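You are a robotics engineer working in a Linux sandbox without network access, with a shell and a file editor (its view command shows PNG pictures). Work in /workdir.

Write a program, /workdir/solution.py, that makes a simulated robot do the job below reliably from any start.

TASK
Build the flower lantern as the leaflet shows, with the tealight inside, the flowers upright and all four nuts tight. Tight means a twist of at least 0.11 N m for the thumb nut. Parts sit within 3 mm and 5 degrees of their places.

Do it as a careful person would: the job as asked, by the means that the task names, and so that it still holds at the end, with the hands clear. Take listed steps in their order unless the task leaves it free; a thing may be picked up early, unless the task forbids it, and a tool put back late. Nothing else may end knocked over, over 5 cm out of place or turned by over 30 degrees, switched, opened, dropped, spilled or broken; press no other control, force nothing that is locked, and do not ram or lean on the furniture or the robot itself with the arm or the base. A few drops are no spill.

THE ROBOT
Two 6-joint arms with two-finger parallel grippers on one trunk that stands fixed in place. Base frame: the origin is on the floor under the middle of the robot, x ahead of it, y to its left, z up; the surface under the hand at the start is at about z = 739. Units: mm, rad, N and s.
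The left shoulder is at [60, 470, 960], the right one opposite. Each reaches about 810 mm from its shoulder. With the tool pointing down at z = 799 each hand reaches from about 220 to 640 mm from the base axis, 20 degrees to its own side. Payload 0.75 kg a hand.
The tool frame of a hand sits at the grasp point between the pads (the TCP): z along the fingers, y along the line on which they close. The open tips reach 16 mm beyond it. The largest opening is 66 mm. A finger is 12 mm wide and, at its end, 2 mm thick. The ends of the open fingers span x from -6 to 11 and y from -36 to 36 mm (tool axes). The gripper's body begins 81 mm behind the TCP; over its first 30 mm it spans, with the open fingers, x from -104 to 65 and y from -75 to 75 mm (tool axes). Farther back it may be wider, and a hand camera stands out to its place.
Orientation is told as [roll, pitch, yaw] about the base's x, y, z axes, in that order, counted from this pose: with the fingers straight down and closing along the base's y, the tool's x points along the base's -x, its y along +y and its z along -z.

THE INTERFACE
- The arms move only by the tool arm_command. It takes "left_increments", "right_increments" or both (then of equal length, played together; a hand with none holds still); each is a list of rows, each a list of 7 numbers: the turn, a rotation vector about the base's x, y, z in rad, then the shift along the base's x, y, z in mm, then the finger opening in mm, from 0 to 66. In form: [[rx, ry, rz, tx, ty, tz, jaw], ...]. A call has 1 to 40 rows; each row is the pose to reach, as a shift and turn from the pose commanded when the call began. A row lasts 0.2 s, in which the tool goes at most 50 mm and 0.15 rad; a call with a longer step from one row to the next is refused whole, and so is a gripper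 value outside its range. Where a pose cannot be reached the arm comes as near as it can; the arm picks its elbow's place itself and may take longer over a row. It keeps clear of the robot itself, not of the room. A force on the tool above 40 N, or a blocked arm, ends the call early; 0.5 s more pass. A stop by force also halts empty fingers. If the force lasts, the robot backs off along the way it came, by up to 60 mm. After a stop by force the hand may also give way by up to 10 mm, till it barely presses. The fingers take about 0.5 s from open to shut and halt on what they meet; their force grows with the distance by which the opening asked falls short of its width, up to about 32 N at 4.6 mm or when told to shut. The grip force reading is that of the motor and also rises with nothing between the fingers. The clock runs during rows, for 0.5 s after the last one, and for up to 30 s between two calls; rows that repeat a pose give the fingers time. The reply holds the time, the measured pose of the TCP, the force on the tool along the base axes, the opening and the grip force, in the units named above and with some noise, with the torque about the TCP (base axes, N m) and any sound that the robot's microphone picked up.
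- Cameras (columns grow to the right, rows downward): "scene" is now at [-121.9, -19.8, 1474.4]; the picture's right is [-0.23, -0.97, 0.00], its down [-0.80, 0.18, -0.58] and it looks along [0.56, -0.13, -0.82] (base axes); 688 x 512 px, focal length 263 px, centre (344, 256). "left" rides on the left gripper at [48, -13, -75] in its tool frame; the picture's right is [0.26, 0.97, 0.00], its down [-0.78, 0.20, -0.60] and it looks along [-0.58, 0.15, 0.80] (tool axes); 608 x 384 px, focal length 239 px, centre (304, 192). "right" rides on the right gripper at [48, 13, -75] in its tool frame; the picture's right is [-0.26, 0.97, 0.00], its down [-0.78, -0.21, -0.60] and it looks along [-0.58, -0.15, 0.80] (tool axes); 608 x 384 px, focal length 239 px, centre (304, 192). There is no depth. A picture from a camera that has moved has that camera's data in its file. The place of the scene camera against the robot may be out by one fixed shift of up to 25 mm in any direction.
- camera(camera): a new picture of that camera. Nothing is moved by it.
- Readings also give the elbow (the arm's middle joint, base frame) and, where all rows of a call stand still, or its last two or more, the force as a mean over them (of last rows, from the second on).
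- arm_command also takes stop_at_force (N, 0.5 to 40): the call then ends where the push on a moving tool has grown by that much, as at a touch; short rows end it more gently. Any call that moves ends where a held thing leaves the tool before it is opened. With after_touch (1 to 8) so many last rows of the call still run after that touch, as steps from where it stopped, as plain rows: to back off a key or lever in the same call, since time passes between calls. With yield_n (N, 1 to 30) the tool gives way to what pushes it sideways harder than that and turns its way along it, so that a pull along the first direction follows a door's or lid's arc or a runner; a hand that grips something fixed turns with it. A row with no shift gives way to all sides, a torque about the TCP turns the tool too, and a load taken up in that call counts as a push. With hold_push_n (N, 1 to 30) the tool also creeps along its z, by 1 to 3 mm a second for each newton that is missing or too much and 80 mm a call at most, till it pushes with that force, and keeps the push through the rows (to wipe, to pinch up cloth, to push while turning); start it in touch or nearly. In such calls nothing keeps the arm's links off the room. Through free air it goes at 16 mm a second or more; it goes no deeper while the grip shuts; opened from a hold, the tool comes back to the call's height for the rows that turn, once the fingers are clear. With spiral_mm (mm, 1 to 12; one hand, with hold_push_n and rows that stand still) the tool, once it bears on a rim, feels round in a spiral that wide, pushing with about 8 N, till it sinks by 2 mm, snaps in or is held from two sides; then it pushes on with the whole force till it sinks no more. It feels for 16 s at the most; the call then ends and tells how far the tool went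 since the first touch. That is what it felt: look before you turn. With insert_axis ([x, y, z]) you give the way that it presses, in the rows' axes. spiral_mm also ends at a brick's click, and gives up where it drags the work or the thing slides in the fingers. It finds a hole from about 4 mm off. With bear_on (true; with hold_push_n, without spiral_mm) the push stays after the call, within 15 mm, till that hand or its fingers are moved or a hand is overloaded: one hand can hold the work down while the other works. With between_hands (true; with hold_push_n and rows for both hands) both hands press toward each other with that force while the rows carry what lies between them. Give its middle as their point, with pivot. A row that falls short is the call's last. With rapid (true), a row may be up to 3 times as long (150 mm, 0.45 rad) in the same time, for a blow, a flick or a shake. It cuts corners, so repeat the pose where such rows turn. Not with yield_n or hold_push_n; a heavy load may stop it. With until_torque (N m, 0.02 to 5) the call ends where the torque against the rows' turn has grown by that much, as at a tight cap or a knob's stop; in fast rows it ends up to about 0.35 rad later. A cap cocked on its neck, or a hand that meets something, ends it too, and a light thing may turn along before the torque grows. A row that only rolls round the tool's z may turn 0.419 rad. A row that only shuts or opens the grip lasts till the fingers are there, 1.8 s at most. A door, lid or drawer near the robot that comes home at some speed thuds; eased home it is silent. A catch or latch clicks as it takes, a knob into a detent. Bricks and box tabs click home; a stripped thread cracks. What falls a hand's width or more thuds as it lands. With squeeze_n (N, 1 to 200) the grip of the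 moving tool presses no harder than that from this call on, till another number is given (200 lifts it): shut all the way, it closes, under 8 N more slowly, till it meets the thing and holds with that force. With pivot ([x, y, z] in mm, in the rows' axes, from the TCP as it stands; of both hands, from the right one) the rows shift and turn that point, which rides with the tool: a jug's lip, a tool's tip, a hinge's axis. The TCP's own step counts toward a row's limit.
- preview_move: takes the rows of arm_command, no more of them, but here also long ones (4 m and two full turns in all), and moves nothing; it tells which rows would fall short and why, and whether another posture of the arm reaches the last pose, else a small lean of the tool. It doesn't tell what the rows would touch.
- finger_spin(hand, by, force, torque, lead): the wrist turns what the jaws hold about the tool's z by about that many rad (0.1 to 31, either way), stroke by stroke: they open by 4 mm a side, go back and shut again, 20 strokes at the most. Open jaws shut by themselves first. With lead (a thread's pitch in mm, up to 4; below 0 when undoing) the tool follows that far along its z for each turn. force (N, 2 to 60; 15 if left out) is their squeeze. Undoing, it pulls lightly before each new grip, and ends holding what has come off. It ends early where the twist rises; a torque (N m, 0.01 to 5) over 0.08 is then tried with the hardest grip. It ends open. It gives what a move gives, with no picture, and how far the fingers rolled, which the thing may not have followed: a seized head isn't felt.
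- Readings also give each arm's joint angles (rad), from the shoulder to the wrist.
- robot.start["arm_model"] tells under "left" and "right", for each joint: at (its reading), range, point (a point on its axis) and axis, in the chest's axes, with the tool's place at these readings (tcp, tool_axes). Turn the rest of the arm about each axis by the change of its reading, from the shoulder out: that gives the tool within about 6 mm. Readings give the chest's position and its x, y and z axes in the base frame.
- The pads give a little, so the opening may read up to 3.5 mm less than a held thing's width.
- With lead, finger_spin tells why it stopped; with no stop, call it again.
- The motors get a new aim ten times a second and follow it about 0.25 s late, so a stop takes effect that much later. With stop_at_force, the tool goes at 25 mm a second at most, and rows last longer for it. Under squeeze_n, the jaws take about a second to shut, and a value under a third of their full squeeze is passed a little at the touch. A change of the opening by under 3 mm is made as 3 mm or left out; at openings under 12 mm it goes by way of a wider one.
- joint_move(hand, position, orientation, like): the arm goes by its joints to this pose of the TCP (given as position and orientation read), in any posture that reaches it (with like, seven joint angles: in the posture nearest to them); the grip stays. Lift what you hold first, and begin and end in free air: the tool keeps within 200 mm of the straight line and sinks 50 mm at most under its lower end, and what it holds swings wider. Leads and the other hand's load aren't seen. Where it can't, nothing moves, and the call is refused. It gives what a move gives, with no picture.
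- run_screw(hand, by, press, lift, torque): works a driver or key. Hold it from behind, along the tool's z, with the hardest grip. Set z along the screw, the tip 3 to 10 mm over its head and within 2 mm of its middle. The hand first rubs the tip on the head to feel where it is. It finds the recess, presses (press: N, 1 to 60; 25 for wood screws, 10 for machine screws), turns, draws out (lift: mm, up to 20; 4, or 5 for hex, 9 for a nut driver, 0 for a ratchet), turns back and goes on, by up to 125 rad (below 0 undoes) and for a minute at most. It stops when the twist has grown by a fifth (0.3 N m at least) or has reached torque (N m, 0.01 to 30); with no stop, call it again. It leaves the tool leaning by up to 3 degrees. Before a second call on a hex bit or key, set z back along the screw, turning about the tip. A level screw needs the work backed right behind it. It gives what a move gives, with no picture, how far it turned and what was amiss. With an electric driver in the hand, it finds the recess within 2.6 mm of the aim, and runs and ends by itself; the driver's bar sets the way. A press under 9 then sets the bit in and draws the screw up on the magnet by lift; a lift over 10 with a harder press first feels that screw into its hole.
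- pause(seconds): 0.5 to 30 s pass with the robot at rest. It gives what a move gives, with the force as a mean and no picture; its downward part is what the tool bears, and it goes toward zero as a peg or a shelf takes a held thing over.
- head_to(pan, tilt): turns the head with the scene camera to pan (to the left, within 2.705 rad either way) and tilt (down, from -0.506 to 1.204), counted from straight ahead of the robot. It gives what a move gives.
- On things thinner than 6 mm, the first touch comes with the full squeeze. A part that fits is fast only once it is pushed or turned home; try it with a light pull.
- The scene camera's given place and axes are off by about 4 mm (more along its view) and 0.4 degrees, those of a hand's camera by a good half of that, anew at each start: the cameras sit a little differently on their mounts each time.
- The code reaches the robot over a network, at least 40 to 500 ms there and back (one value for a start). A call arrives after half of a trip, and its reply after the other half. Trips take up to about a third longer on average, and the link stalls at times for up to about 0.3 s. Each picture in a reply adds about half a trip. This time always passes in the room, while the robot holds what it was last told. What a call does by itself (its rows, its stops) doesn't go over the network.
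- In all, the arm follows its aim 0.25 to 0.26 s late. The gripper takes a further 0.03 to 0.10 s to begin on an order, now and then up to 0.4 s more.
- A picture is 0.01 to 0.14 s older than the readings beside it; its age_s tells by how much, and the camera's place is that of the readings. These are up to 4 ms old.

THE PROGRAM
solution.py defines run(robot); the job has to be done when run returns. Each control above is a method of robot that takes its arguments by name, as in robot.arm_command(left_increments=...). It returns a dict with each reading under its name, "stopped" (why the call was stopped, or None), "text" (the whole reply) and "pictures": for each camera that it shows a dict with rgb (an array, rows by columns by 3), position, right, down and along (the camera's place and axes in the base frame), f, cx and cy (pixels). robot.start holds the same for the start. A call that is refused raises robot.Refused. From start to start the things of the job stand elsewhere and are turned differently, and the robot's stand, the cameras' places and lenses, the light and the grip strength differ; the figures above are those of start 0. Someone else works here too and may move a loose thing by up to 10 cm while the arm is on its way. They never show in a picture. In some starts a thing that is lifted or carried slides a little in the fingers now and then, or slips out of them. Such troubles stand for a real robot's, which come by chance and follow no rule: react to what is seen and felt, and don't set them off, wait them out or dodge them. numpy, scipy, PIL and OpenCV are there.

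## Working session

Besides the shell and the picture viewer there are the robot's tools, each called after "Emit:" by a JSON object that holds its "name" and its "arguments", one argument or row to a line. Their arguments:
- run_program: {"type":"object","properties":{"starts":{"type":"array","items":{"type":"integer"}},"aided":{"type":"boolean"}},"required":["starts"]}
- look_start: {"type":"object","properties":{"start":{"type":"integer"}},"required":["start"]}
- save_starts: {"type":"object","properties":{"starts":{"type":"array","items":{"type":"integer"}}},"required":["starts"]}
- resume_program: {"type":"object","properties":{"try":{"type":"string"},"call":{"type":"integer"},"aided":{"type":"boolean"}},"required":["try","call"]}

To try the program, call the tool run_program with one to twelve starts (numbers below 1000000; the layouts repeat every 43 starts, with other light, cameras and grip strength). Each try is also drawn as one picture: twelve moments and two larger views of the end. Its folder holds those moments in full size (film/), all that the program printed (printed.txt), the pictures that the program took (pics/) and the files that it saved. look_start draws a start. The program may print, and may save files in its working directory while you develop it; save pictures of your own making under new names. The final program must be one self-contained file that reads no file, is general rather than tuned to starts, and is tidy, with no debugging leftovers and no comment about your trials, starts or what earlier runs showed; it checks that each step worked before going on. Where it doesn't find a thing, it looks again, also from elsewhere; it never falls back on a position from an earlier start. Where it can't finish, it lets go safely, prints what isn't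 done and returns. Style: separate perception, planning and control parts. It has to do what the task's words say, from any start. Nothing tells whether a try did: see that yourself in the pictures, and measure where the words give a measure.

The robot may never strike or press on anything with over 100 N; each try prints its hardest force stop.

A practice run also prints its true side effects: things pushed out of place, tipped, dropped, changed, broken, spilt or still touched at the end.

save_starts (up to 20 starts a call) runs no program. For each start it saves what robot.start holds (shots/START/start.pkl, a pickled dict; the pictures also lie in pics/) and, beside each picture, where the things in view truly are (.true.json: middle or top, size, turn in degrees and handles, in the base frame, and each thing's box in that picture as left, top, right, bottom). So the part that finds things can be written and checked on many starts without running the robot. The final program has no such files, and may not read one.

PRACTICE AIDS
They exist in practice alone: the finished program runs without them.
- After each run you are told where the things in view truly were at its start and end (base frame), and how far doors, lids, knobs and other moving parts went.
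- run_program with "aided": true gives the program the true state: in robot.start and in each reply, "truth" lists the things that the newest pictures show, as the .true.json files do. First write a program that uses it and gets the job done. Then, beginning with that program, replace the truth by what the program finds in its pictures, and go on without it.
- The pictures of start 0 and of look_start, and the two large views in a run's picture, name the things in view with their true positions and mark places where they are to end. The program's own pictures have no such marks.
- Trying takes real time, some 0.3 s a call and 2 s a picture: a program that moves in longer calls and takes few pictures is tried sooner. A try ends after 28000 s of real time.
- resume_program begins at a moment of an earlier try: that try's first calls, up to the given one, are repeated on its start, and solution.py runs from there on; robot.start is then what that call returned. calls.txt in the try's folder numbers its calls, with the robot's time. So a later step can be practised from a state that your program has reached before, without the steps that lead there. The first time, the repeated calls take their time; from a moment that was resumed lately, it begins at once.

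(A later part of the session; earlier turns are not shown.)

```bash
cd /workdir; cat dev/p1_basics.py dev/p2_shapes.py
```

```text
"""Builds the flower lantern of the leaflet: tealight, posts, panes, roof and thumb nuts.

Lengths are in mm, angles in rad, poses are 4 x 4 matrices in the robot's base frame.
"""
import copy
import functools
import itertools

import cv2
import numpy as np
from scipy.sparse.csgraph import dijkstra
from scipy.spatial import ConvexHull, KDTree
from scipy.spatial.transform import Rotation

# ======================================================================================
# Geometry
# ======================================================================================

UP = np.array([0.0, 0.0, 1.0])
SIDES = {"left": 1, "right": -1}


class Trouble(Exception):
    """A step did not work out."""


def rot(vector):
    return Rotation.from_rotvec(vector).as_matrix()


def rotvec(matrix):
    return Rotation.from_matrix(matrix).as_rotvec()


def rot_x(a):
    c, s = np.cos(a), np.sin(a)
    return np.array([[1, 0, 0], [0, c, -s], [0, s, c]])


def rot_y(a):
    c, s = np.cos(a), np.sin(a)
    return np.array([[c, 0, s], [0, 1, 0], [-s, 0, c]])


def rot_z(a):
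    c, s = np.cos(a), np.sin(a)
    return np.array([[c, -s, 0], [s, c, 0], [0, 0, 1]])


def pose(position=(0, 0, 0), axes=None):
    T = np.eye(4)
    T[:3, 3] = position
    if axes is not None:
        T[:3, :3] = axes
    return T


def inverse(T):
    return pose(-T[:3, :3].T @ T[:3, 3], T[:3, :3].T)


def apply(T, points):
    return np.asarray(points, float) @ T[:3, :3].T + T[:3, 3]


def shifted(T, shift):
    return pose(T[:3, 3] + shift, T[:3, :3])


def raised(T, height):
    return shifted(T, UP * height)


def difference(to, start):
    """Shift and rotation vector, along the base axes, that lead from start to to."""
    return np.r_[to[:3, 3] - start[:3, 3], rotvec(to[:3, :3] @ start[:3, :3].T)]


def moved(T, step):
    return pose(T[:3, 3] + step[:3], rot(step[3:]) @ T[:3, :3])


def between(a, b, spacing=15.0):
    """Poses on the straight way from a to b, b included."""
    step = difference(b, a)
    count = int(max(np.linalg.norm(step[:3]) / spacing, np.linalg.norm(step[3:]) / 0.1)) + 1
    return [moved(a, step * k / count) for k in range(1, count + 1)]


def unit(v):
    return v / np.maximum(np.linalg.norm(v, axis=-1, keepdims=True), 1e-9)


def wrap(angle, period=2 * np.pi):
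    return (angle + period / 2) % period - period / 2


def yaw_of(T):
    return np.arctan2(T[1, 0] - T[0, 1], T[0, 0] + T[1, 1])


def tilt_of(T):
    return np.arccos(np.clip(T[2, 2], -1, 1))


def standing(x, y, z, yaw=0.0):
    return pose((x, y, z), rot_z(yaw))


def levelled(T):
    return standing(*T[:3, 3], yaw_of(T))


def turn_between(a, b):
    """The shortest rotation that takes direction a to direction b."""
    axis = np.cross(a, b)
    return rot(unit(axis) * np.arctan2(np.linalg.norm(axis), a @ b))


POINTING_DOWN = np.diag([-1.0, 1.0, -1.0])


def tool_axes(roll, pitch, yaw):
    return rot_z(yaw) @ rot_y(pitch) @ rot_x(roll) @ POINTING_DOWN


class Kinematics:
    """One arm's linkage, and how its true posture and camera differ from the readings."""

    UPPER_ARM = np.array([59.55, 0.0, 300.0])
    FOREARM = 300.0
    HAND = 199.7
    WRIST_TO_TOOL = np.array([[0, 0, 1.0], [0, 1, 0], [-1, 0, 0]])
    # Spread of the errors: joint offsets, sag of the joints, shift and turn of the camera.
    ERROR_SPREAD = np.array([0.03, 0.01, 0.01, 0.06, 0.05, 0.05,
                             1e-5, 0.004, 0.004, 0.01, 0.004, 1e-5,
                             1.5, 1.5, 1.5, 0.003, 0.003, 0.003])

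    def __init__(self, shoulder, mount):
        self.shoulder = np.asarray(shoulder, float)
        self.mount = mount
        self.errors = np.zeros(len(self.ERROR_SPREAD))
        self.stand = np.eye(4)  # the robot's frame in one that is truly level

    def links(self, q):
        """Elbow, wrist, the six joint axes and the tool's pose."""
        R = rot_z(q[0]) @ rot_y(q[1])
        elbow = self.shoulder + R @ self.UPPER_ARM
        fore = R @ rot_y(q[2] - np.pi / 2)
        wrist = elbow + fore[:, 0] * self.FOREARM
        hand = fore @ rot_x(q[3]) @ rot_y(q[4])
        axes = np.array([UP, R[:, 1], R[:, 1], fore[:, 0], hand[:, 1], hand[:, 0]])
        return elbow, wrist, axes, pose(wrist + hand[:, 0] * self.HAND, hand @ rot_x(q[5]) @ self.WRIST_TO_TOOL)

    def forward(self, q):
        return self.links(q)[3]

    def jacobian(self, q, point=None):
        elbow, wrist, axes, T = self.links(q)
        pivots = np.array([self.shoulder, self.shoulder, elbow, wrist, wrist, wrist])
        return np.vstack([np.cross(axes, (T[:3, 3] if point is None else point) - pivots).T, axes.T])

    def solve(self, T):
        """Joint angles with the elbow up, or None beyond the arm's reach."""
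        w = T[:3, 3] - T[:3, 2] * self.HAND - self.shoulder
        out, distance, upper = np.hypot(w[0], w[1]), np.linalg.norm(w), np.linalg.norm(self.UPPER_ARM)
        cosine = (upper ** 2 + distance ** 2 - self.FOREARM ** 2) / (2 * upper * distance)
        if abs(cosine) > 1:
            return None
        lean = np.arctan2(out, w[2]) - np.arccos(cosine)
        fore = np.arctan2(out - upper * np.sin(lean), w[2] - upper * np.cos(lean))
        waist, shoulder = np.arctan2(w[1], w[0]), lean - np.arctan2(self.UPPER_ARM[0], self.UPPER_ARM[2])
        W = (rot_z(waist) @ rot_y(fore - np.pi / 2)).T @ T[:3, :3] @ self.WRIST_TO_TOOL.T
        return np.array([waist, shoulder, fore - shoulder, np.arctan2(W[1, 0], -W[2, 0]),
                         np.arccos(np.clip(W[0, 0], -1, 1)), np.arctan2(W[0, 1], W[0, 2])])

    def weight_arms(self, q):
        """Lever of the hand's weight about each joint, in forearm lengths."""
        T = self.forward(q)
        return -self.jacobian(q, T[:3, 3] - 130 * T[:3, 2])[2] / self.FOREARM

    def deviation(self, q, errors=None):
        """True minus read joint angles."""
        errors = self.errors if errors is None else errors
        return errors[:6] + errors[6:12] * self.weight_arms(q)

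    def camera_in_tool(self, errors=None):
        return moved(self.mount, (self.errors if errors is None else errors)[12:])

    def true_tool(self, q, errors=None):
        return self.stand @ self.forward(q + self.deviation(q, errors))

    def true_camera(self, q, errors=None):
        return self.true_tool(q, errors) @ self.camera_in_tool(errors)

    def reading_for(self, T):
        """The joint readings at which the tool truly is at T, or None."""
        q = self.solve(inverse(self.stand) @ T)
        return None if q is None else q - self.deviation(q - self.errors[:6])


# ======================================================================================
# The shapes of the kit's parts and of the gripper
# ======================================================================================

COLOURS = ("brown", "pink", "reddish", "gold", "white", "tan", "flame", "any")


def convex(corners):
    """The planes of the convex body round the corners; inside, plane @ (x, y, z, 1) < 0."""
    return np.unique(ConvexHull(corners).equations.round(6), axis=0)


def box(xs, ys, zs):
    return np.array(list(itertools.product(xs, ys, zs)), float)


def ring_directions(count):
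    angles = np.arange(count) * 2 * np.pi / count
    return np.c_[np.cos(angles), np.sin(angles), np.zeros(count)]


def outside_by(planes, points):
    return (points @ planes[:, :3].T + planes[:, 3]).max(-1)


def line(a, b, spacing):
    count = max(1, round(np.linalg.norm(np.subtract(b, a)) / spacing))
    return np.add(a, (np.arange(count)[:, None] + 0.5) / count * np.subtract(b, a))


class Shape:
    """A rigid thing made of blocks and drums; its origin is the middle of its underside."""

    def __init__(self, name, colour, spacing, turns):
        self.name, self.colour, self.spacing = name, colour, spacing
        self.turns = turns          # how many turns about z leave it the same; 0 for a round thing
        self.solids, self.drums = [], []
        self.edges = np.zeros((0, 13))  # point, direction, the normals of the two faces, colour
        self.skin = np.zeros((0, 3))

    def add_edge(self, points, direction, face, other_face, colour=None):
        columns = np.broadcast_arrays(points, direction, face, other_face)
        index = np.full((len(points), 1), COLOURS.index(colour or self.colour))
        self.edges = np.vstack([self.edges, np.hstack([*columns, index])])

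    def block(self, size, foot=(0, 0, 0)):
        half, axes = np.array(size) / 2, np.eye(3)
        middle = foot + UP * half
        self.solids.append(convex(middle + half * box(*[(-1, 1)] * 3)))
        for i, s, t in itertools.product(range(3), (-1, 1), (-1, 1)):
            along, face, other = axes[i], s * axes[i - 1], t * axes[i - 2]
            ends = [middle + half * (face + other + end * along) for end in (-1, 1)]
            self.add_edge(line(*ends, self.spacing), along, face, other)
        ticks = [np.linspace(-h, h, int(h / 2.5) + 2) for h in half]
        points = box(*ticks)
        self.skin = np.vstack([self.skin, middle + points[(abs(points) == half).any(1)]])
        return self

    def circle(self, radius, middle, face, outward=1, colour=None):
        out = ring_directions(max(12, round(2 * np.pi * radius / min(self.spacing, 2.0))))
        self.add_edge(middle + radius * out, np.cross(UP, out), face, outward * out if outward else face, colour)
        return self

    def drum(self, radius, height, foot=(0, 0, 0), colour=None, rims=True, solid=True):
        foot, out = np.array(foot, float), ring_directions(16)
        ends = foot, foot + UP * height
        if solid:
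            self.solids.append(convex(np.vstack([end + radius * out for end in ends])))
        if rims:
            self.circle(radius, ends[0], -UP, colour=colour).circle(radius, ends[1], UP, colour=colour)
        self.drums.append((line(*ends, self.spacing), radius, COLOURS.index(colour or self.colour)))
        out = ring_directions(int(radius * 1.3) + 3)
        levels = np.linspace(*ends, int(height / 4) + 2)
        self.skin = np.vstack([self.skin, (levels[:, None] + radius * out).reshape(-1, 3)])
        return self

    def square(self, side, middle):
        for out in ring_directions(4):
            along = np.cross(UP, out)
            ends = [middle + side / 2 * (out + end * along) for end in (-1, 1)]
            self.add_edge(line(*ends, self.spacing), along, UP, UP)
        return self

    def finish(self):
        """Leaves out the edges at which its pieces join."""
        points, across = self.edges[:, :3], 0.2 * (self.edges[:, 6:9] - self.edges[:, 9:12])
        joined = np.zeros(len(points), bool)
        for planes, sign in itertools.product(self.solids, (-1, 1)):
            joined |= outside_by(planes, points + sign * across) < -0.01
        self.edges = self.edges[~joined]
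        low, high = self.skin.min(0), self.skin.max(0)
        self.height, self.middle = high[2], (low + high) / 2
        self.radius = np.linalg.norm(self.skin[:, :2], axis=1).max()
        self.bound = np.linalg.norm(self.skin - self.middle, axis=1).max()
        return self

    def outline(self, eye):
        """The edges that face the eye: points, directions, outward directions (zero within
        the outline) and colours."""
        e = self.edges
        facing = [((eye - e[:, :3]) * e[:, k:k + 3]).sum(1) > 0 for k in (6, 9)]
        outward = (e[:, 6:9] + e[:, 9:12]) * (facing[0] != facing[1])[:, None]
        rows = [np.hstack([e[:, :6], outward, e[:, 12:]])[facing[0] | facing[1]]]
        for middles, radius, colour in self.drums:
            toward = (eye - middles[0]) * [1, 1, 0]
            if np.linalg.norm(toward) > 1.5 * radius:
                for sign in (-1, 1):
                    out = rot_z(sign * np.arccos(radius / np.linalg.norm(toward))) @ unit(toward)
                    rows.append(np.hstack([middles + radius * out, np.tile([*UP, *out, colour], (len(middles), 1))]))
        rows = np.vstack(rows)
        return rows[:, :3], rows[:, 3:6], rows[:, 6:9], rows[:, 9].astype(int)

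    def hides(self, points, eye):
        """Which points the shape hides from the eye, both in its own frame."""
        hidden = np.zeros(len(points), bool)
        ways = eye - points
        nearest = np.clip(((self.middle - points) * ways).sum(1) / (ways ** 2).sum(1), 0, 1)
        near = np.linalg.norm(points + nearest[:, None] * ways - self.middle, axis=1) < self.bound
        if near.any():
            for planes in self.solids:
                rate = ways[near] @ planes[:, :3].T + 1e-9
                meets = -(points[near] @ planes[:, :3].T + planes[:, 3] + 0.3) / rate
                enters = np.where(rate < 0, meets, 0).max(1, initial=0)
                hidden[near] |= enters < np.where(rate > 0, meets, 1).min(1, initial=1)
        return hidden


ROD_PLACES = 40.0 * np.array([[1, 1, 0], [-1, 1, 0], [-1, -1, 0], [1, -1, 0]])
BASE_SIDE, BASE_TOP, POCKET_FLOOR, RING_TOP = 120.0, 20.0, 14.0, 28.0
ROD_WIDTH, ROD_TOP = 4.8, 119.0
POST_WIDTH, POST_HEIGHT = 18.0, 92.0
PANE_WIDTH, PANE_THICKNESS, PANE_HEIGHT = 68.0, 4.0, 85.0
ROOF_SIDE, ROOF_PLATE, KNOB_RADIUS = 112.0, 5.0, 15.0
NUT_RADIUS, NUT_HEIGHT = 10.0, 11.5
TEALIGHT_RADIUS, TEALIGHT_HEIGHT = 19.0, 19.5
BOARD_SIZE = np.array([300.0, 640.0, 11.0])


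def base_shape():
    shape = Shape("base", "brown", 3.0, 4).block((BASE_SIDE, BASE_SIDE, BASE_TOP))
    shape.drum(22.4, RING_TOP - BASE_TOP, UP * BASE_TOP, "gold", rims=False, solid=False)
    shape.circle(22.5, UP * (RING_TOP - 1), UP, 1, "gold").circle(19.9, UP * (RING_TOP - 1), UP, -1, "gold")
    for place in ROD_PLACES:
        shape.square(20.5, place + UP * BASE_TOP)
        shape.drum(ROD_WIDTH / 2, ROD_TOP - 12 - BASE_TOP, place + UP * BASE_TOP, "any", rims=False)
        shape.drum(ROD_WIDTH / 2, 12, place + UP * (ROD_TOP - 12), "any")
    return shape.finish()


def post_shape():
    shape = Shape("post", "brown", 2.0, 4).block((11, 11, POST_HEIGHT))
    for place in ROD_PLACES:
        shape.block((6.5, 6.5, POST_HEIGHT), np.sign(place) * (POST_WIDTH - 6.6) / 2)
    return shape.circle(3.0, UP * POST_HEIGHT, UP, 0, "any").circle(3.0, 0 * UP, -UP, 0, "any").finish()


def roof_shape():
    shape = Shape("roof", "brown", 3.0, 4).block((ROOF_SIDE, ROOF_SIDE, ROOF_PLATE))
    for place in ROD_PLACES:
        shape.circle(3.6, place + UP * ROOF_PLATE, UP, 0, "any")
    shape.drum(KNOB_RADIUS, 24, UP * 9, rims=False).circle(18, UP * ROOF_PLATE, UP, 0)
    return shape.drum(18, 1, UP * 34).drum(8, 7, UP * 35, rims=False).finish()


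def nut_shape():
    shape = Shape("nut", "gold", 1.5, 0).drum(NUT_RADIUS, NUT_HEIGHT - 1.2, 0.6 * UP)
    for level, face in ((0, -UP), (NUT_HEIGHT, UP)):
        shape.circle(2.75, UP * level, face, 0, "any").circle(NUT_RADIUS - 0.6, UP * level, face, 0)
    return shape.finish()


def tealight_shape():
    shape = Shape("tealight", "white", 2.0, 0).drum(TEALIGHT_RADIUS, TEALIGHT_HEIGHT)
    return shape.drum(3.5, 12, UP * (TEALIGHT_HEIGHT + 3), "flame", rims=False).finish()


BASE, POST, ROOF, NUT, TEALIGHT = base_shape(), post_shape(), roof_shape(), nut_shape(), tealight_shape()
PANE = Shape("pane", "reddish", 1.0, 2).block((PANE_WIDTH, PANE_THICKNESS, PANE_HEIGHT)).finish()
BOARD = Shape("board", "tan", 8.0, 2).block(BOARD_SIZE).finish()


@functools.lru_cache
def symmetries(shape, upright=False):
    """The poses at which a shape looks as it does at the origin."""
    count = shape.turns or 24
    turns = [standing(0, 0, 0, k * 2 * np.pi / count) for k in range(count)]
    if shape in (POST, NUT) and not upright:
        turns += [pose(UP * shape.height, rot_x(np.pi)) @ turn for turn in turns]
    return np.array(turns)


# Cuts through a finger: z, the two ends in x, and its inner and outer face from the pad's plane.
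FINGER_CUTS = ((16, -1, 6, 0, 2), (0, -8, 11, 1, 11), (-20, -16, 17, 2, 19), (-48, -29, 27, 5, 24), (-75, -22, 22, 5, 24))
FINGERTIP = 16.0
FULL_OPENING = 66.0


def finger_corners(opening, sign):
    return np.vstack([box((x0, x1), sign * (opening / 2 + np.array([inner, outer])), (z,))
                      for z, x0, x1, inner, outer in FINGER_CUTS])
```

```bash
cd /workdir; cat dev/p3_calib.py dev/p4_fit.py
```

```text
# ======================================================================================
# Perception: pictures and self-calibration
# ======================================================================================

def camera_pose(picture):
    u, _, vt = np.linalg.svd(np.array([picture["right"], picture["down"], picture["along"]], float).T)
    return pose(picture["position"], u @ vt)


class View:
    """A picture of a hand's camera, with the arm's posture when it was taken."""

    def __init__(self, picture, side, kinematics, opening):
        self.rgb = np.asarray(picture["rgb"], np.uint8)
        self.f = picture["f"]
        self.centre = np.array([picture["cx"], picture["cy"]]) - 0.5
        self.side, self.kinematics, self.opening = side, kinematics, opening
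        self.joints = kinematics.solve(camera_pose(picture) @ inverse(kinematics.mount))
        self.balance = np.ones(3)
        self.locate()

    def locate(self):
        self.tool = self.kinematics.true_tool(self.joints)
        self.camera = self.tool @ self.kinematics.camera_in_tool()
        self.eye = self.camera[:3, 3]

    def moved_to(self, tool):
        """The view's geometry with the tool at another pose."""
        view = copy.copy(self)
        view.free, view.tool, view.camera = self.free, tool, tool @ self.kinematics.camera_in_tool()
        view.eye = view.camera[:3, 3]
        return view

    def project(self, points):
        """Pixels of points, and how far they lie along the view."""
        local = (points - self.eye) @ self.camera[:3, :3]
        depth = local[..., 2]
        return local[..., :2] / np.maximum(depth, 1.0)[..., None] * self.f + self.centre, depth

    def shows(self, point):
        pixel, depth = self.project(point)
        return depth > 40 and sample(self.free, pixel[None, None], cv2.INTER_NEAREST)[0, 0] > 0

    def rays(self, pixels):
        flat = (np.asarray(pixels, float) - self.centre) / self.f
        return unit(np.concatenate([flat, np.ones(flat.shape[:-1] + (1,))], -1) @ self.camera[:3, :3].T)

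    def uncovered(self, *loads, margin=5):
        """The pixels that the hand's own fingers and loads, points in its frame, leave free."""
        mask = np.ones(self.rgb.shape[:2], np.uint8)
        for points in (finger_corners(self.opening, -1), finger_corners(self.opening, 1), *loads):
            pixels, depth = self.project(apply(self.tool, points))
            cv2.fillConvexPoly(mask, cv2.convexHull(pixels[depth > 8].round().astype(np.int32)), 0)
        return cv2.erode(mask, np.ones((2 * margin + 1,) * 2), borderValue=0)

    def tints(self):
        """Logarithms of red over green and of green over blue, and the brightness."""
        r, g, b = (cv2.GaussianBlur(self.rgb, (0, 0), 0.6).astype(np.float32) * self.balance + 4).transpose(2, 0, 1)
        return np.log(r / g), np.log(g / b), (r + g + b) / 3

    def colours(self):
        """How well each pixel fits each of COLOURS, from 0 to 255."""
        warm, yellow, bright = self.tints()
        red = warm - 0.55 * yellow
        above = lambda value, level, soft: np.clip(0.5 + (value - level) / soft, 0, 1)
        white = above(-np.hypot(warm, yellow), -0.2, 0.1) * above(bright, 70, 40)
        amid_white = cv2.morphologyEx(white, cv2.MORPH_CLOSE, cv2.getStructuringElement(cv2.MORPH_ELLIPSE, (17, 17)))
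        maps = (above(red, 0.10, 0.08) * above(yellow, 0.03, 0.08) * above(-bright, -175, 30),
                above(red, 0.13, 0.08) * above(-yellow, -0.07, 0.08) * above(bright, 45, 20),
                above(red, 0.10, 0.08),
                above(yellow, 0.80, 0.20) * above(-red, 0.04, 0.10),
                white,
                above(-abs(red), -0.09, 0.06) * above(-abs(yellow - 0.47), -0.24, 0.08) * above(bright, 60, 20),
                above(yellow, 0.35, 0.2) * above(warm, 0.2, 0.1) * amid_white,
                np.ones_like(red))
        return (255 * np.array(maps)).astype(np.uint8)

    def free(self):
        return self.uncovered()


def feature_tracks(views, masks):
    """Points of the room that several views show: lists of (view's index, pixel)."""
    sift = cv2.SIFT_create(1500, contrastThreshold=0.012, enable_precise_upscale=True)
    pixels, descriptors = [], []
    for view, mask in zip(views, masks):
        keys, d = sift.detectAndCompute(cv2.cvtColor(view.rgb, cv2.COLOR_RGB2GRAY), mask.astype(np.uint8))
        pixels.append(np.array([k.pt for k in keys]).reshape(-1, 2))
        descriptors.append(None if len(keys) < 10 else np.sqrt(d / d.sum(1, keepdims=True)))
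    parent = {}

    def root(a):
        while parent.setdefault(a, a) != a:
            a = parent[a]
        return a

    for i, j in itertools.combinations(range(len(views)), 2):
        if descriptors[i] is None or descriptors[j] is None:
            continue
        likeness = descriptors[i] @ descriptors[j].T
        rows = np.arange(len(likeness))
        best, second = np.argpartition(-likeness, 1, axis=1)[:, :2].T
        distinct = 1 - likeness[rows, best] < 0.6 * (1 - likeness[rows, second])
        a = rows[distinct & (likeness.argmax(0)[best] == rows)]
        if len(a) < 12:
            continue
        flat = [(pixels[k][n] - views[k].centre) / views[k].f for k, n in ((i, a), (j, best[a]))]
        _, agree = cv2.findEssentialMat(*flat, np.eye(3), cv2.RANSAC, 0.995, 0.9 / views[i].f, 300)
        if agree is not None and agree.sum() >= 11:
            for n in a[agree[:, 0] > 0]:
                parent[root((i, n))] = root((j, best[n]))
    groups = {}
    for key in list(parent):
        groups.setdefault(root(key), []).append(key)
    return [[(i, pixels[i][n]) for i, n in group] for group in groups.values()
            if len({i for i, _ in group}) == len(group)]


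def triangulate(eyes, rays):
    across = np.eye(3) - rays[:, :, None] * rays[:, None, :]
    return np.linalg.solve(across.sum(0) + 1e-9 * np.eye(3), np.einsum("nij,nj->i", across, eyes))


def calibrate(views, masks):
    """Finds both arms' errors by bundle adjustment. Returns the points of the room that it used."""
    arms = {view.side: view.kinematics for view in views}
    size = len(Kinematics.ERROR_SPREAD)
    first = {side: size * k for k, side in enumerate(arms)}
    points, seen = [], []
    for track in feature_tracks(views, masks):
        eyes = np.array([views[i].eye for i, _ in track])
        rays = np.array([views[i].rays(pixel) for i, pixel in track])
        point = triangulate(eyes, rays)
        if ((rays @ rays.T).min() < np.cos(0.12) and np.linalg.norm(point - eyes, axis=1).min() > 100
                and (unit(point - eyes) * rays).sum(1).min() > np.cos(0.15)):
            seen += [(i, len(points), *((pixel - views[i].centre) / views[i].f)) for i, pixel in track]
            points.append(point)
    if len(points) < 60:
        raise Trouble("too few features to calibrate the arms")
    points, seen = np.array(points), np.array(seen)
    of_view, of_point, measured = seen[:, 0].astype(int), seen[:, 1].astype(int), seen[:, 2:]
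    firmness = np.tile(Kinematics.ERROR_SPREAD, len(arms)) ** -2.0
    for step in range(30):
        slopes = np.zeros((len(views), 6, len(firmness)))
        for view, slope in zip(views, slopes):
            view.locate()
            for k, nudge in enumerate(1e-5 * np.eye(size)):
                nudged = view.kinematics.true_camera(view.joints, view.kinematics.errors + nudge)
                slope[:, first[view.side] + k] = difference(nudged, view.camera) / 1e-5
        cameras = np.array([view.camera for view in views])[of_view]
        lever = points[of_point] - cameras[:, :3, 3]
        local = np.einsum("nji,nj->ni", cameras[:, :3, :3], lever)
        depth = np.maximum(local[:, 2:], 20.0)
        miss = (local[:, :2] / depth - measured) * views[0].f
        by_local = np.concatenate([np.tile(np.eye(2), (len(miss), 1, 1)), -(local[:, :2] / depth)[..., None]], 2)
        by_point = by_local * (views[0].f / depth)[..., None] @ cameras[:, :3, :3].transpose(0, 2, 1)
        by_error = np.concatenate([-by_point, np.cross(by_point, lever[:, None])], 2) @ slopes[of_view]
        distance = np.linalg.norm(miss, axis=1)
        weight = 1 / (1 + (distance / max(0.6, 12 * 0.8 ** step)) ** 2) / 0.4 ** 2
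        own = np.tile(np.eye(3) / 200.0 ** 2, (len(points), 1, 1))
        mixed, pull = np.zeros((len(points), len(firmness), 3)), np.zeros((len(points), 3))
        np.add.at(own, of_point, np.einsum("n,nki,nkj->nij", weight, by_point, by_point))
        np.add.at(mixed, of_point, np.einsum("n,nki,nkj->nij", weight, by_error, by_point))
        np.add.at(pull, of_point, -np.einsum("n,nki,nk->ni", weight, by_point, miss))
        flat, flat_weight = by_error.reshape(-1, len(firmness)), np.repeat(weight, 2)
        errors = np.concatenate([arm.errors for arm in arms.values()])
        own = np.linalg.inv(own)
        carried = mixed @ own
        change = np.linalg.solve(
            flat.T * flat_weight @ flat + np.diag(firmness) - np.einsum("pik,pjk->ij", carried, mixed, optimize=True),
            -flat.T @ (flat_weight * miss.ravel()) - firmness * errors - np.einsum("pik,pk->i", carried, pull))
        points += np.einsum("pij,pj->pi", own, pull - change @ mixed)
        for side, arm in arms.items():
            arm.errors = arm.errors + change[first[side]:first[side] + size]
    for view in views:
        view.locate()
    if np.median(distance) > 1.0:
        raise Trouble("the arms could not be calibrated")
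    return points[np.bincount(of_point, distance < 1.0) >= 3]


# ======================================================================================
# Perception: fitting a shape to the edges in pictures
# ======================================================================================

HUE_STRESSED = 2 * np.eye(3) - np.ones((3, 3)) / 3  # so that shadows count for less


def spread_of(shift, turn):
    """Covariance of a pose from the deviations along and about the three axes."""
    return np.diag(np.r_[np.broadcast_to(shift, 3), np.broadcast_to(turn, 3)] ** 2.0)


def carried(spread, lever):
    """The covariance of a pose whose origin lies by lever from that of the given one."""
    transfer = np.eye(6)
    transfer[:3, 3:] = np.cross(np.eye(3), lever).T
    return transfer @ spread @ transfer.T


class Fit:
    """A fitted pose and its covariance; support is the share of the expected edges that was
    found, and seen is their length in pixels."""

    def __init__(self, T, spread, support=0.0, seen=0.0):
        self.pose, self.spread, self.support, self.seen = T, spread, support, seen


def sample(image, pixels, interpolation=cv2.INTER_LINEAR):
    pixels = pixels.astype(np.float32)
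    return cv2.remap(image, pixels[..., 0], pixels[..., 1], interpolation, borderMode=cv2.BORDER_REPLICATE)


def expected_edges(shape, T, view, others, held):
    """Where the view should show edges of the shape at T (in the tool's frame if it is held):
    pixels, normals, colours, whether they are outline, lengths, and slopes by a step of T."""
    frame = view.tool if held else np.eye(4)
    world = frame @ T
    eye = apply(inverse(world), view.eye)
    points, along, outward, colours = shape.outline(eye)
    pixels, depth = view.project(apply(world, points))
    keep = (depth > 30) & (sample(view.free, pixels[None], cv2.INTER_NEAREST)[0] > 0)
    keep[keep] = ~shape.hides(points[keep], eye)
    for other in others:
        if keep.any():
            into = inverse(other.pose)
            keep[keep] = ~other.shape.hides(apply(into @ world, points[keep]), apply(into, view.eye))
    points, along, outward, colours, pixels, depth = (a[keep] for a in (points, along, outward, colours, pixels, depth))
    way = view.project(apply(world, points + along))[0] - pixels
    normals = unit(way) @ [[0, 1], [-1, 0]]
    aside = ((view.project(apply(world, points + outward))[0] - pixels) * normals).sum(1)
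    normals[aside < 0] *= -1
    slant = -(normals * (pixels - view.centre)).sum(1) / view.f
    by_shift = np.c_[normals, slant] * (view.f / depth)[:, None] @ view.camera[:3, :3].T @ frame[:3, :3]
    slopes = np.c_[by_shift, np.cross(points @ T[:3, :3].T, by_shift)]
    return pixels, normals, colours, outward.any(1), np.linalg.norm(way, axis=1) * shape.spacing, slopes


def edges_across(view, pixels, normals, colours, is_outline, reach, count):
    """Offsets and strengths of the likeliest edges along each normal."""
    offsets = np.arange(-reach - 1.5, reach + 1.6, 0.5)
    places = pixels[:, None] + offsets[:, None] * normals[:, None]
    along = (normals @ [[0, 1], [-1, 0]])[:, None]
    image = view.rgb.astype(np.float32)
    profile = sum(sample(image, places + k * along, cv2.INTER_CUBIC) for k in (-0.9, 0, 0.9)) / 3
    change = np.linalg.norm((profile[:, 2:] - profile[:, :-2]) @ HUE_STRESSED, axis=2)
    own = np.zeros(places.shape[:2])
    for colour in np.unique(colours):
        own[colours == colour] = sample(view.colours[colour], places[colours == colour]) / 255
    before, here, after = change[:, 1:-3], change[:, 2:-2], change[:, 3:-1]
    contrast = here / (profile[:, 3:-3].mean(2) + 25)
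    inner, outer = own[:, :-6], own[:, 6:]
    plain = (colours == COLOURS.index("any"))[:, None]
    suits = np.where(is_outline[:, None], inner * (1 - 0.5 * outer * ~plain), 0.6 * np.maximum(inner, outer))
    strengths = contrast ** 2 / (contrast ** 2 + 0.15 ** 2) * (0.1 + 0.9 * suits) * ((here >= before) & (here > after))
    strengths *= sample(view.free, places[:, 3:-3], cv2.INTER_NEAREST)
    peaks = offsets[3:-3] + 0.25 * (before - after) / np.minimum(before - 2 * here + after, -1e-6)
    best = np.argsort(-strengths, axis=1)[:, :count]
    return np.take_along_axis(peaks, best, 1), np.take_along_axis(strengths, best, 1)


def group_edges(members, T, view, others, held):
    """expected_edges of several parts whose poses are given in the frame T."""
    placed, rows = [Part(member.shape, T @ member.pose) for member in members], []
    for part in placed:
        *row, slopes = expected_edges(part.shape, part.pose, view, [*others, *(p for p in placed if p is not part)], held)
        slopes[:, 3:] += np.cross(part.pose[:3, 3] - T[:3, 3], slopes[:, :3])
        rows.append((*row, slopes))
    return [np.concatenate(column) for column in zip(*rows)]


def fit_shape(shape, guess, spread, views, others=(), held=False, riders=()):
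    """The pose near the guess at which the edges of the shape, and of the parts that ride on it,
    lie best on those in the views.

    A seventh unknown, by how many pixels outlines seem too wide, is fitted along.
    """
    members = [Part(shape, np.eye(4)), *riders]
    prior = np.zeros((7, 7))
    prior[:6, :6], prior[6, 6] = spread + 1e-10 * np.eye(6), 0.2 ** 2
    firmness, T = np.linalg.inv(prior), guess
    for wide in (True, False, False):
        rows = []
        for view in views:
            pixels, normals, colours, is_outline, lengths, slopes = group_edges(members, T, view, others, held)
            if len(pixels) >= 8:
                doubt = np.sqrt(np.percentile((slopes @ spread * slopes).sum(1), 90))
                reach = np.clip(round(2.5 * doubt), 3, 28) if wide else 3
                lengths = np.minimum(lengths, 3.0)
                rows.append((np.c_[slopes, is_outline], lengths, lengths / max(6.0, lengths.sum() / 80), np.full(len(pixels), reach),
                             *edges_across(view, pixels, normals, colours, is_outline, reach, 5 if wide else 3)))
        if not rows:
            return Fit(guess, spread)
        slopes, lengths, weights, reach, peaks, strengths = (np.concatenate(column) for column in zip(*rows))
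        back = np.r_[difference(guess, T), 0]
        steps, blurs = np.zeros((1, 7)), (0.9, 0.7, 0.6, 0.6)

        def matches(blur):
            misses = peaks.astype(np.float32) - (steps @ slopes.T).astype(np.float32)[..., None]
            return strengths.astype(np.float32) * np.exp(-0.5 * np.minimum((misses / np.float32(blur)) ** 2, 50))

        def best(blur, count):
            gain = np.log1p(matches(blur).max(2) / 0.2) @ weights
            return steps[np.argsort(0.5 * ((steps - back) @ firmness * (steps - back)).sum(1) - gain)[:count]]

        if wide:
            blur = max(1.0, np.median(reach) / 6)
            draws = np.random.default_rng(0).normal(size=(int(np.clip(4e5 / len(peaks), 60, 40 * np.median(reach))), 7))
            steps = np.vstack([steps, 1.2 * draws @ np.linalg.cholesky(prior).T])
            steps, blurs = best(blur, 10), np.geomspace(blur, 0.7, 8)
        for blur in blurs:
            shares = matches(blur)
            shares = shares / (shares.sum(2, keepdims=True) + 0.15) * (weights / (0.6 * blur) ** 2)[:, None]
            normal = (slopes.T * shares.sum(2)[:, None]) @ slopes + firmness
            steps = np.linalg.solve(normal, ((shares * peaks).sum(2) @ slopes + firmness @ back)[..., None])[..., 0]
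        steps = best(0.7, 1)
        T = moved(T, steps[0, :6])
    found = np.minimum(matches(0.8)[0].max(1) / 0.4, 1)
    counts = lengths * (0.4 + 0.6 * slopes[:, 6])
    return Fit(T, np.linalg.inv(normal[0])[:6, :6], found @ counts / counts.sum(), lengths.sum())


def fit_held(shape, held, view, pivoted=False):
    """Fits a part in the tool's frame; between the pads it may have slid down, or turned if it was pushed."""
    pads = np.array([2.0, 0.0, 8.0])
    down = unit(-view.tool[2, :3] * [1, 0, 1])
    spread = spread_of([0.5, 0.3, 0.5], [0.004, 0.03 if pivoted else 0.003 if shape is NUT else 0.015, 0.004 if shape is PANE else 0.02])
    spread[:3, :3] += 2.5 ** 2 * np.outer(down, down)
    best = None
    for turn, slide in itertools.product((0, -0.1, 0.1, -0.2, 0.2) if pivoted else (0,), (0, 6, 12)):
        guess = pose(pads + slide * down, rot_y(turn)) @ pose(-pads) @ held
        fit = fit_shape(shape, guess, carried(spread, guess[:3, 3] - pads), [view], held=True)
        if best is None or fit.support > best.support + 0.08:
            best = fit
        if best.support > 0.9:
            break
    return best
```

```bash
cd /workdir; cat dev/p5_world.py dev/p5z_find.py
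```

```text
# ======================================================================================
# What is known of the bench
# ======================================================================================

TABLE = 739.0
RACK = Shape("rack", "tan", 4.0, 2).block((52, 18, 13)).finish()
POST_TOP = POCKET_FLOOR + POST_HEIGHT

# Where the parts belong, in the base's frame, in the leaflet's order.
SEATS = {
    TEALIGHT: [pose(UP * BASE_TOP)],
    POST: [pose(place + UP * POCKET_FLOOR) for place in ROD_PLACES],
    PANE: [standing(0, 0, BASE_TOP, k * np.pi / 2) @ pose((0, 40, 0)) for k in range(4)],
    ROOF: [pose(UP * POST_TOP)],
    NUT: [pose(place + UP * (POST_TOP + ROOF_PLATE)) for place in ROD_PLACES],
}
# How far above its seat a part first meets what guides it there.
ENTRY = {TEALIGHT: RING_TOP - BASE_TOP, POST: ROD_TOP - POCKET_FLOOR, PANE: POST_TOP - BASE_TOP,
         ROOF: ROD_TOP - POST_TOP, NUT: ROD_TOP - POST_TOP - ROOF_PLATE}


def steps_from(shape):
    return list(SEATS)[list(SEATS).index(shape):]


class Part:
    """A thing at its pose; seat is its number among SEATS once it is built in."""

    def __init__(self, shape, T):
        self.shape, self.pose, self.seat = shape, T, None
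        self.tight = self.retried = False

    @property
    def middle(self):
        return apply(self.pose, self.shape.middle)

    @property
    def skin(self):
        return apply(self.pose, self.shape.skin)


class Bench:
    """The board, the parts and the panes' racks."""

    def __init__(self):
        self.board = pose((450, 0, TABLE + BOARD_SIZE[2]))  # the middle of its top, until it is found
        self.base = Part(BASE, self.board)
        self.parts, self.racks = [self.base], []

    @property
    def level(self):
        return self.board[2, 3]

    def loose(self, shape=None):
        return [part for part in self.parts if shape in (None, part.shape) and part.seat is None]

    def built(self, shape=None):
        return [part for part in self.parts if shape in (None, part.shape) and part.seat is not None]

    def lantern(self):
        return [self.base, *self.built()]

    def open_seats(self, shape):
        return [k for k in range(len(SEATS[shape])) if k not in [part.seat for part in self.built(shape)]]

    def missing(self, shape):
        return len(SEATS[shape]) - sum(part.shape is shape for part in self.parts)

    def due(self):
        """The shape that is to be built in next, or None."""
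        return next((shape for shape in SEATS if self.open_seats(shape)), None)

    def riders(self):
        """The parts that are built in, with their poses in the base's frame."""
        return [Part(part.shape, inverse(self.base.pose) @ part.pose) for part in self.built()]

    def seat_pose(self, shape, seat):
        return self.base.pose @ SEATS[shape][seat]

    def others(self, *parts):
        return [part for part in self.parts + self.racks if part not in parts]

    def move_base(self, T):
        change = T @ inverse(self.base.pose)
        for part in self.lantern():
            part.pose = change @ part.pose

    def beyond_edge(self, points):
        """How far points lie outside the board's outline."""
        return (abs(apply(inverse(self.board), points)[..., :2]) - BOARD_SIZE[:2] / 2).max(-1)

    def outward(self, point):
        """The direction in which the board's nearest edge faces."""
        local = apply(inverse(self.board), point)[:2]
        axis = np.argmax(abs(local) - BOARD_SIZE[:2] / 2)
        return self.board[:3, axis] * np.sign(local[axis])

    def height_over_ground(self, points):
        """The distance of points from the board or the table."""
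        over = points[..., 2] - self.level
        return np.minimum(np.maximum(over, self.beyond_edge(points)), over + BOARD_SIZE[2])

    def ceiling(self):
        """The height above which all is clear."""
        return max([self.level + ROD_TOP] + [part.pose[2, 3] + part.shape.height for part in self.built()]) + 18


# ======================================================================================
# Perception: finding the board and the parts
# ======================================================================================

def white_balance(views):
    """The gains that make the pale, nearly grey things in one camera's views neutral."""
    pixels = np.vstack([view.rgb[::4, ::4][view.free[::4, ::4] > 0] for view in views]).astype(np.float32)
    pixels = pixels[(pixels.min(1) > 90) & (pixels.max(1) < 250)]
    gains = np.ones(3, np.float32)
    for allowed in (0.25, 0.12, 0.08):
        tints = np.diff(np.log(pixels * gains), axis=1)
        pale = np.median(pixels[np.linalg.norm(tints, axis=1) < allowed], 0)
        gains = 188 / pale
    return gains


class Votes:
    """How far the views agree that each point of a grid has each colour."""

    def __init__(self, views, low, high, step):
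        self.step = step
        self.points = np.mgrid[tuple(slice(a, b, step) for a, b in zip(low, high))].transpose(3, 1, 2, 0).astype(np.float32)
        self.shares = np.zeros((len(COLOURS), *self.points.shape[:3]), np.float32)
        weights = np.full(self.points.shape[:3], 0.3, np.float32)
        for view in views:
            colours = view.colours
            for level, points in enumerate(self.points):
                pixels, depth = view.project(points)
                weight = sample(view.free, pixels, cv2.INTER_NEAREST) * (depth > 60) * np.clip(300 / depth.clip(1), 0, 1.5) ** 2
                weights[level] += weight
                for shares, colour in zip(self.shares, colours[:-1]):
                    shares[level] += weight * sample(colour, pixels) / 255
        self.shares /= weights

    def match(self, shape, axes, foot):
        """For each place of the grid's plan, how well the shape fits there with these axes and
        with its origin at the height foot."""
        middle = axes @ shape.middle
        half = int(shape.bound / self.step) + 3
        plan = np.mgrid[-half:half + 1, -half:half + 1, 0:1][..., 0].transpose(1, 2, 0) * self.step
        inner, outer = np.zeros((2, *self.points.shape[1:3]))
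        counts = np.full(2, 1e-6)
        for shares, height in zip(self.shares[COLOURS.index(shape.colour)], self.points[:, 0, 0, 2]):
            if abs(height - foot - middle[2]) < shape.bound + 10:
                local = (plan + middle * [1, 1, 0] + UP * (height - foot)) @ axes
                outside = np.min([outside_by(planes, local) for planes in shape.solids], 0)
                for k, (total, mask) in enumerate(((inner, outside < 0.4), (outer, (outside > 5) & (outside < 11) & (height > foot)))):
                    if mask.any():
                        total += cv2.filter2D(shares, -1, mask.astype(np.float32), borderType=cv2.BORDER_CONSTANT)
                        counts[k] += mask.sum()
        return inner / counts[0] - 0.8 * outer / counts[1]

    def forget(self, part):
        """Takes out the votes that a known part accounts for."""
        near = np.linalg.norm(self.points - part.middle, axis=-1) < part.shape.bound + 14
        local = apply(inverse(part.pose), self.points[near]) * [1, 1, part.shape is not BASE]
        margin = 12 if part.shape is NUT else 8 if part.shape is BASE else 5
        near[near] = np.min([outside_by(planes, local) for planes in part.shape.solids], 0) < margin
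        self.shares[:, near] = 0

    def candidates(self, shape, attitudes, count):
        """The best (score, pose) of the shape over the (axes, foot) given, no two at one place."""
        scores = np.array([self.match(shape, axes, foot) for axes, foot in attitudes])
        best, found = scores.max(0), []
        for _ in range(count):
            i, j = np.unravel_index(best.argmax(), best.shape)
            axes, foot = attitudes[scores[:, i, j].argmax()]
            place = self.points[0, i, j]
            found.append((best[i, j], pose([*(place - axes @ shape.middle)[:2], foot], axes)))
            best[np.linalg.norm(self.points[0] - place, axis=-1) < max(15, 0.7 * shape.radius)] = -1
        return found


def find_board(views):
    """The pose of the middle of the board's top."""
    votes = Votes(views, (100, -600, TABLE + 5), (800, 600, TABLE + 6), 5.0)
    guess = votes.candidates(BOARD, [(rot_z(yaw), TABLE) for yaw in np.arange(-0.3, 0.31, 0.03)], 1)[0][1]
    fit = fit_shape(BOARD, guess, spread_of([6, 6, 3], [0.01, 0.01, 0.02]), views)
    if fit.support < 0.3:
        raise Trouble("the board was not found")
    return fit.pose @ pose(UP * BOARD_SIZE[2])


FLAME = Shape("flame", "flame", 2.0, 0).drum(3.5, 12).finish()
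FLAME_FOOT = TEALIGHT_HEIGHT + 3


def resting(shape, axes, ground):
    """The height of the origin of a shape that lies on the ground with these axes."""
    return ground - (shape.skin @ axes[2]).min()


def flat_guesses(shape, votes, bench, count, fallen):
    """Lists of likely poses of a part with flat sides."""
    step = 10 / shape.bound
    turns = [rot_z(yaw) for yaw in np.arange(0, 2 * np.pi / shape.turns, 0.4 if shape is POST else step)]
    if fallen:
        turns += [rot_z(yaw) @ rot_x(np.pi / 2) for yaw in np.arange(0, np.pi, step) if shape in (POST, PANE)]
    grounds = [bench.level, bench.level - BOARD_SIZE[2]][:1 + fallen]
    attitudes = [(axes, resting(shape, axes, ground)) for axes in turns for ground in grounds]
    return [(score, [T]) for score, T in votes.candidates(shape, attitudes, count)]


def round_guesses(shape, votes, bench, count):
    """Lists of likely poses of a nut or the tealight: upright, tipped over the board's edge, or on its side."""
    mark, anchor = (NUT, NUT.middle) if shape is NUT else (FLAME, FLAME.middle + UP * FLAME_FOOT)
    feet = bench.level + anchor[2] - mark.middle[2] - np.arange(0, 13 if shape is NUT else 25, 3)
    guesses = []
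    for score, T in votes.candidates(mark, [(np.eye(3), foot) for foot in feet], count):
        point = apply(T, mark.middle)
        turns = [np.eye(3)]
        if bench.beyond_edge(point) > -shape.radius:
            turns += [rot(lean * np.cross(UP, bench.outward(point))) for lean in (0.3, 0.55, 0.8)]
        turns += [rot(np.pi / 2 * out) for out in ring_directions(12)[:6 if shape is NUT else 12]]
        guesses.append((score, [pose(point - axes @ anchor, axes) for axes in turns]))
    return guesses


def nearest_views(views, point, count):
    """The views that show a point from nearest."""
    showing = [view for view in views if view.shows(point)]
    return sorted(showing, key=lambda view: np.linalg.norm(view.eye - point))[:count]


def find_parts(shape, views, votes, bench, fallen):
    """Adds to the bench the missing parts of a shape that the views show."""
    count = bench.missing(shape) + 3
    for score, poses in flat_guesses(shape, votes, bench, count, fallen) if shape.turns else round_guesses(shape, votes, bench, count):
        if not bench.missing(shape) or score < 0.1:
            break
        near, best = nearest_views(views, apply(poses[0], shape.middle), 6), None
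        for T in poses:
            lean = 0.03 if shape is PANE else 0.004 if shape.turns and tilt_of(T) < 0.1 else 0.1
            spread = spread_of([2.5, 2.5, 0.7 if shape.turns else 2], [lean, lean, 0.2 if shape is POST else 0.08])
            fit = fit_shape(shape, T, carried(spread, T[:3, 3] - apply(T, shape.middle)), near, bench.others())
            if best is None or fit.support > best.support + 0.02:
                best = fit
            if best.support > 0.6 and tilt_of(best.pose) < 0.15 and bench.beyond_edge(best.pose[:3, 3]) < -3:
                break
        part = Part(shape, best.pose)
        log("  ", shape.name, "%.2f" % score, txt(best.pose @ pose(shape.middle)), "%.2f %d" % (best.support, best.seen), len(near))
        if best.support > 0.5 and all(np.linalg.norm(part.middle - other.middle) > 10 for other in bench.loose(shape)):
            bench.parts.append(part)
            votes.forget(part)


def find_lantern(views, votes, bench):
    """Finds the base, with what is built on it, where it was or else anywhere."""
    last, best = bench.base.pose, Fit(None, None)
    guesses = [T @ turn for _, (T,) in flat_guesses(BASE, votes, bench, 2, False)
               for turn in sorted(symmetries(BASE), key=lambda turn: abs(wrap(yaw_of(T @ turn) - yaw_of(last))))]
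    for T in (levelled(last), *guesses):
        near = nearest_views(views, apply(T, BASE.middle), 6)
        fit = fit_shape(BASE, T, spread_of([4, 4, 0.7], [0.003, 0.003, 0.08]), near, riders=bench.riders())
        log("   lantern", txt(fit.pose), "%.2f %d" % (fit.support, fit.seen))
        if fit.support > best.support + 0.02:
            best = fit
        if best.support > 0.65:
            break
    if best.support < 0.5:
        raise Trouble("the lantern's base was not found")
    bench.move_base(best.pose)


def look_at_seat(shape, seat, views, bench, others):
    """The part that the views show at or just over a seat, or None. Its seat is set if it sits there."""
    best, lean = Fit(None, None), 0.04 if shape is TEALIGHT else 0.01
    for height in (0, 5):
        guess = raised(bench.seat_pose(shape, seat), height)
        fit = fit_shape(shape, guess, spread_of([0.7, 0.7, 2], [lean, lean, 0.1 if shape is POST else 0.01]), views, others)
        if fit.support > best.support + 0.05:
            best = fit
    if best.support < 0.45:
        return None
    part, off = Part(shape, best.pose), difference(best.pose, bench.seat_pose(shape, seat))
    log("   at seat", shape.name, seat, mm(off), "%.2f %d" % (best.support, best.seen))
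    if shape is NUT and off[2] < ENTRY[NUT] - 1.5 or off[2] < 2.5 and tilt_of(best.pose) < 0.08:
        part.seat, part.pose = seat, raised(bench.seat_pose(shape, seat), off[2] * (shape is NUT))
    return part


def take_stock(views, bench, in_hands, first):
    """Finds anew where the lantern and all the loose parts are."""
    middle = bench.board[:3, 3]
    votes = Votes(views, middle - [200, 420, 9], middle + [240, 420, 90], 4.0)
    bench.parts = [*bench.lantern(), *in_hands]
    find_lantern(views, votes, bench)
    votes.forget(bench.base)
    for shape in (ROOF, POST, PANE, NUT, TEALIGHT):
        if bench.missing(shape):
            find_parts(shape, views, votes, bench, fallen=not first)
    shape = bench.due()
    for seat in bench.open_seats(shape) if shape else ():
        if bench.missing(shape):
            near = nearest_views(views, bench.seat_pose(shape, seat)[:3, 3], 6)
            bench.parts += filter(None, [look_at_seat(shape, seat, near, bench, bench.others())])
    for pane in bench.loose(PANE) if first else ():
        if all(np.linalg.norm(pane.middle - rack.middle) > 50 for rack in bench.racks):
            bench.racks.append(Part(RACK, standing(*pane.pose[:2, 3], bench.level, yaw_of(pane.pose))))
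```

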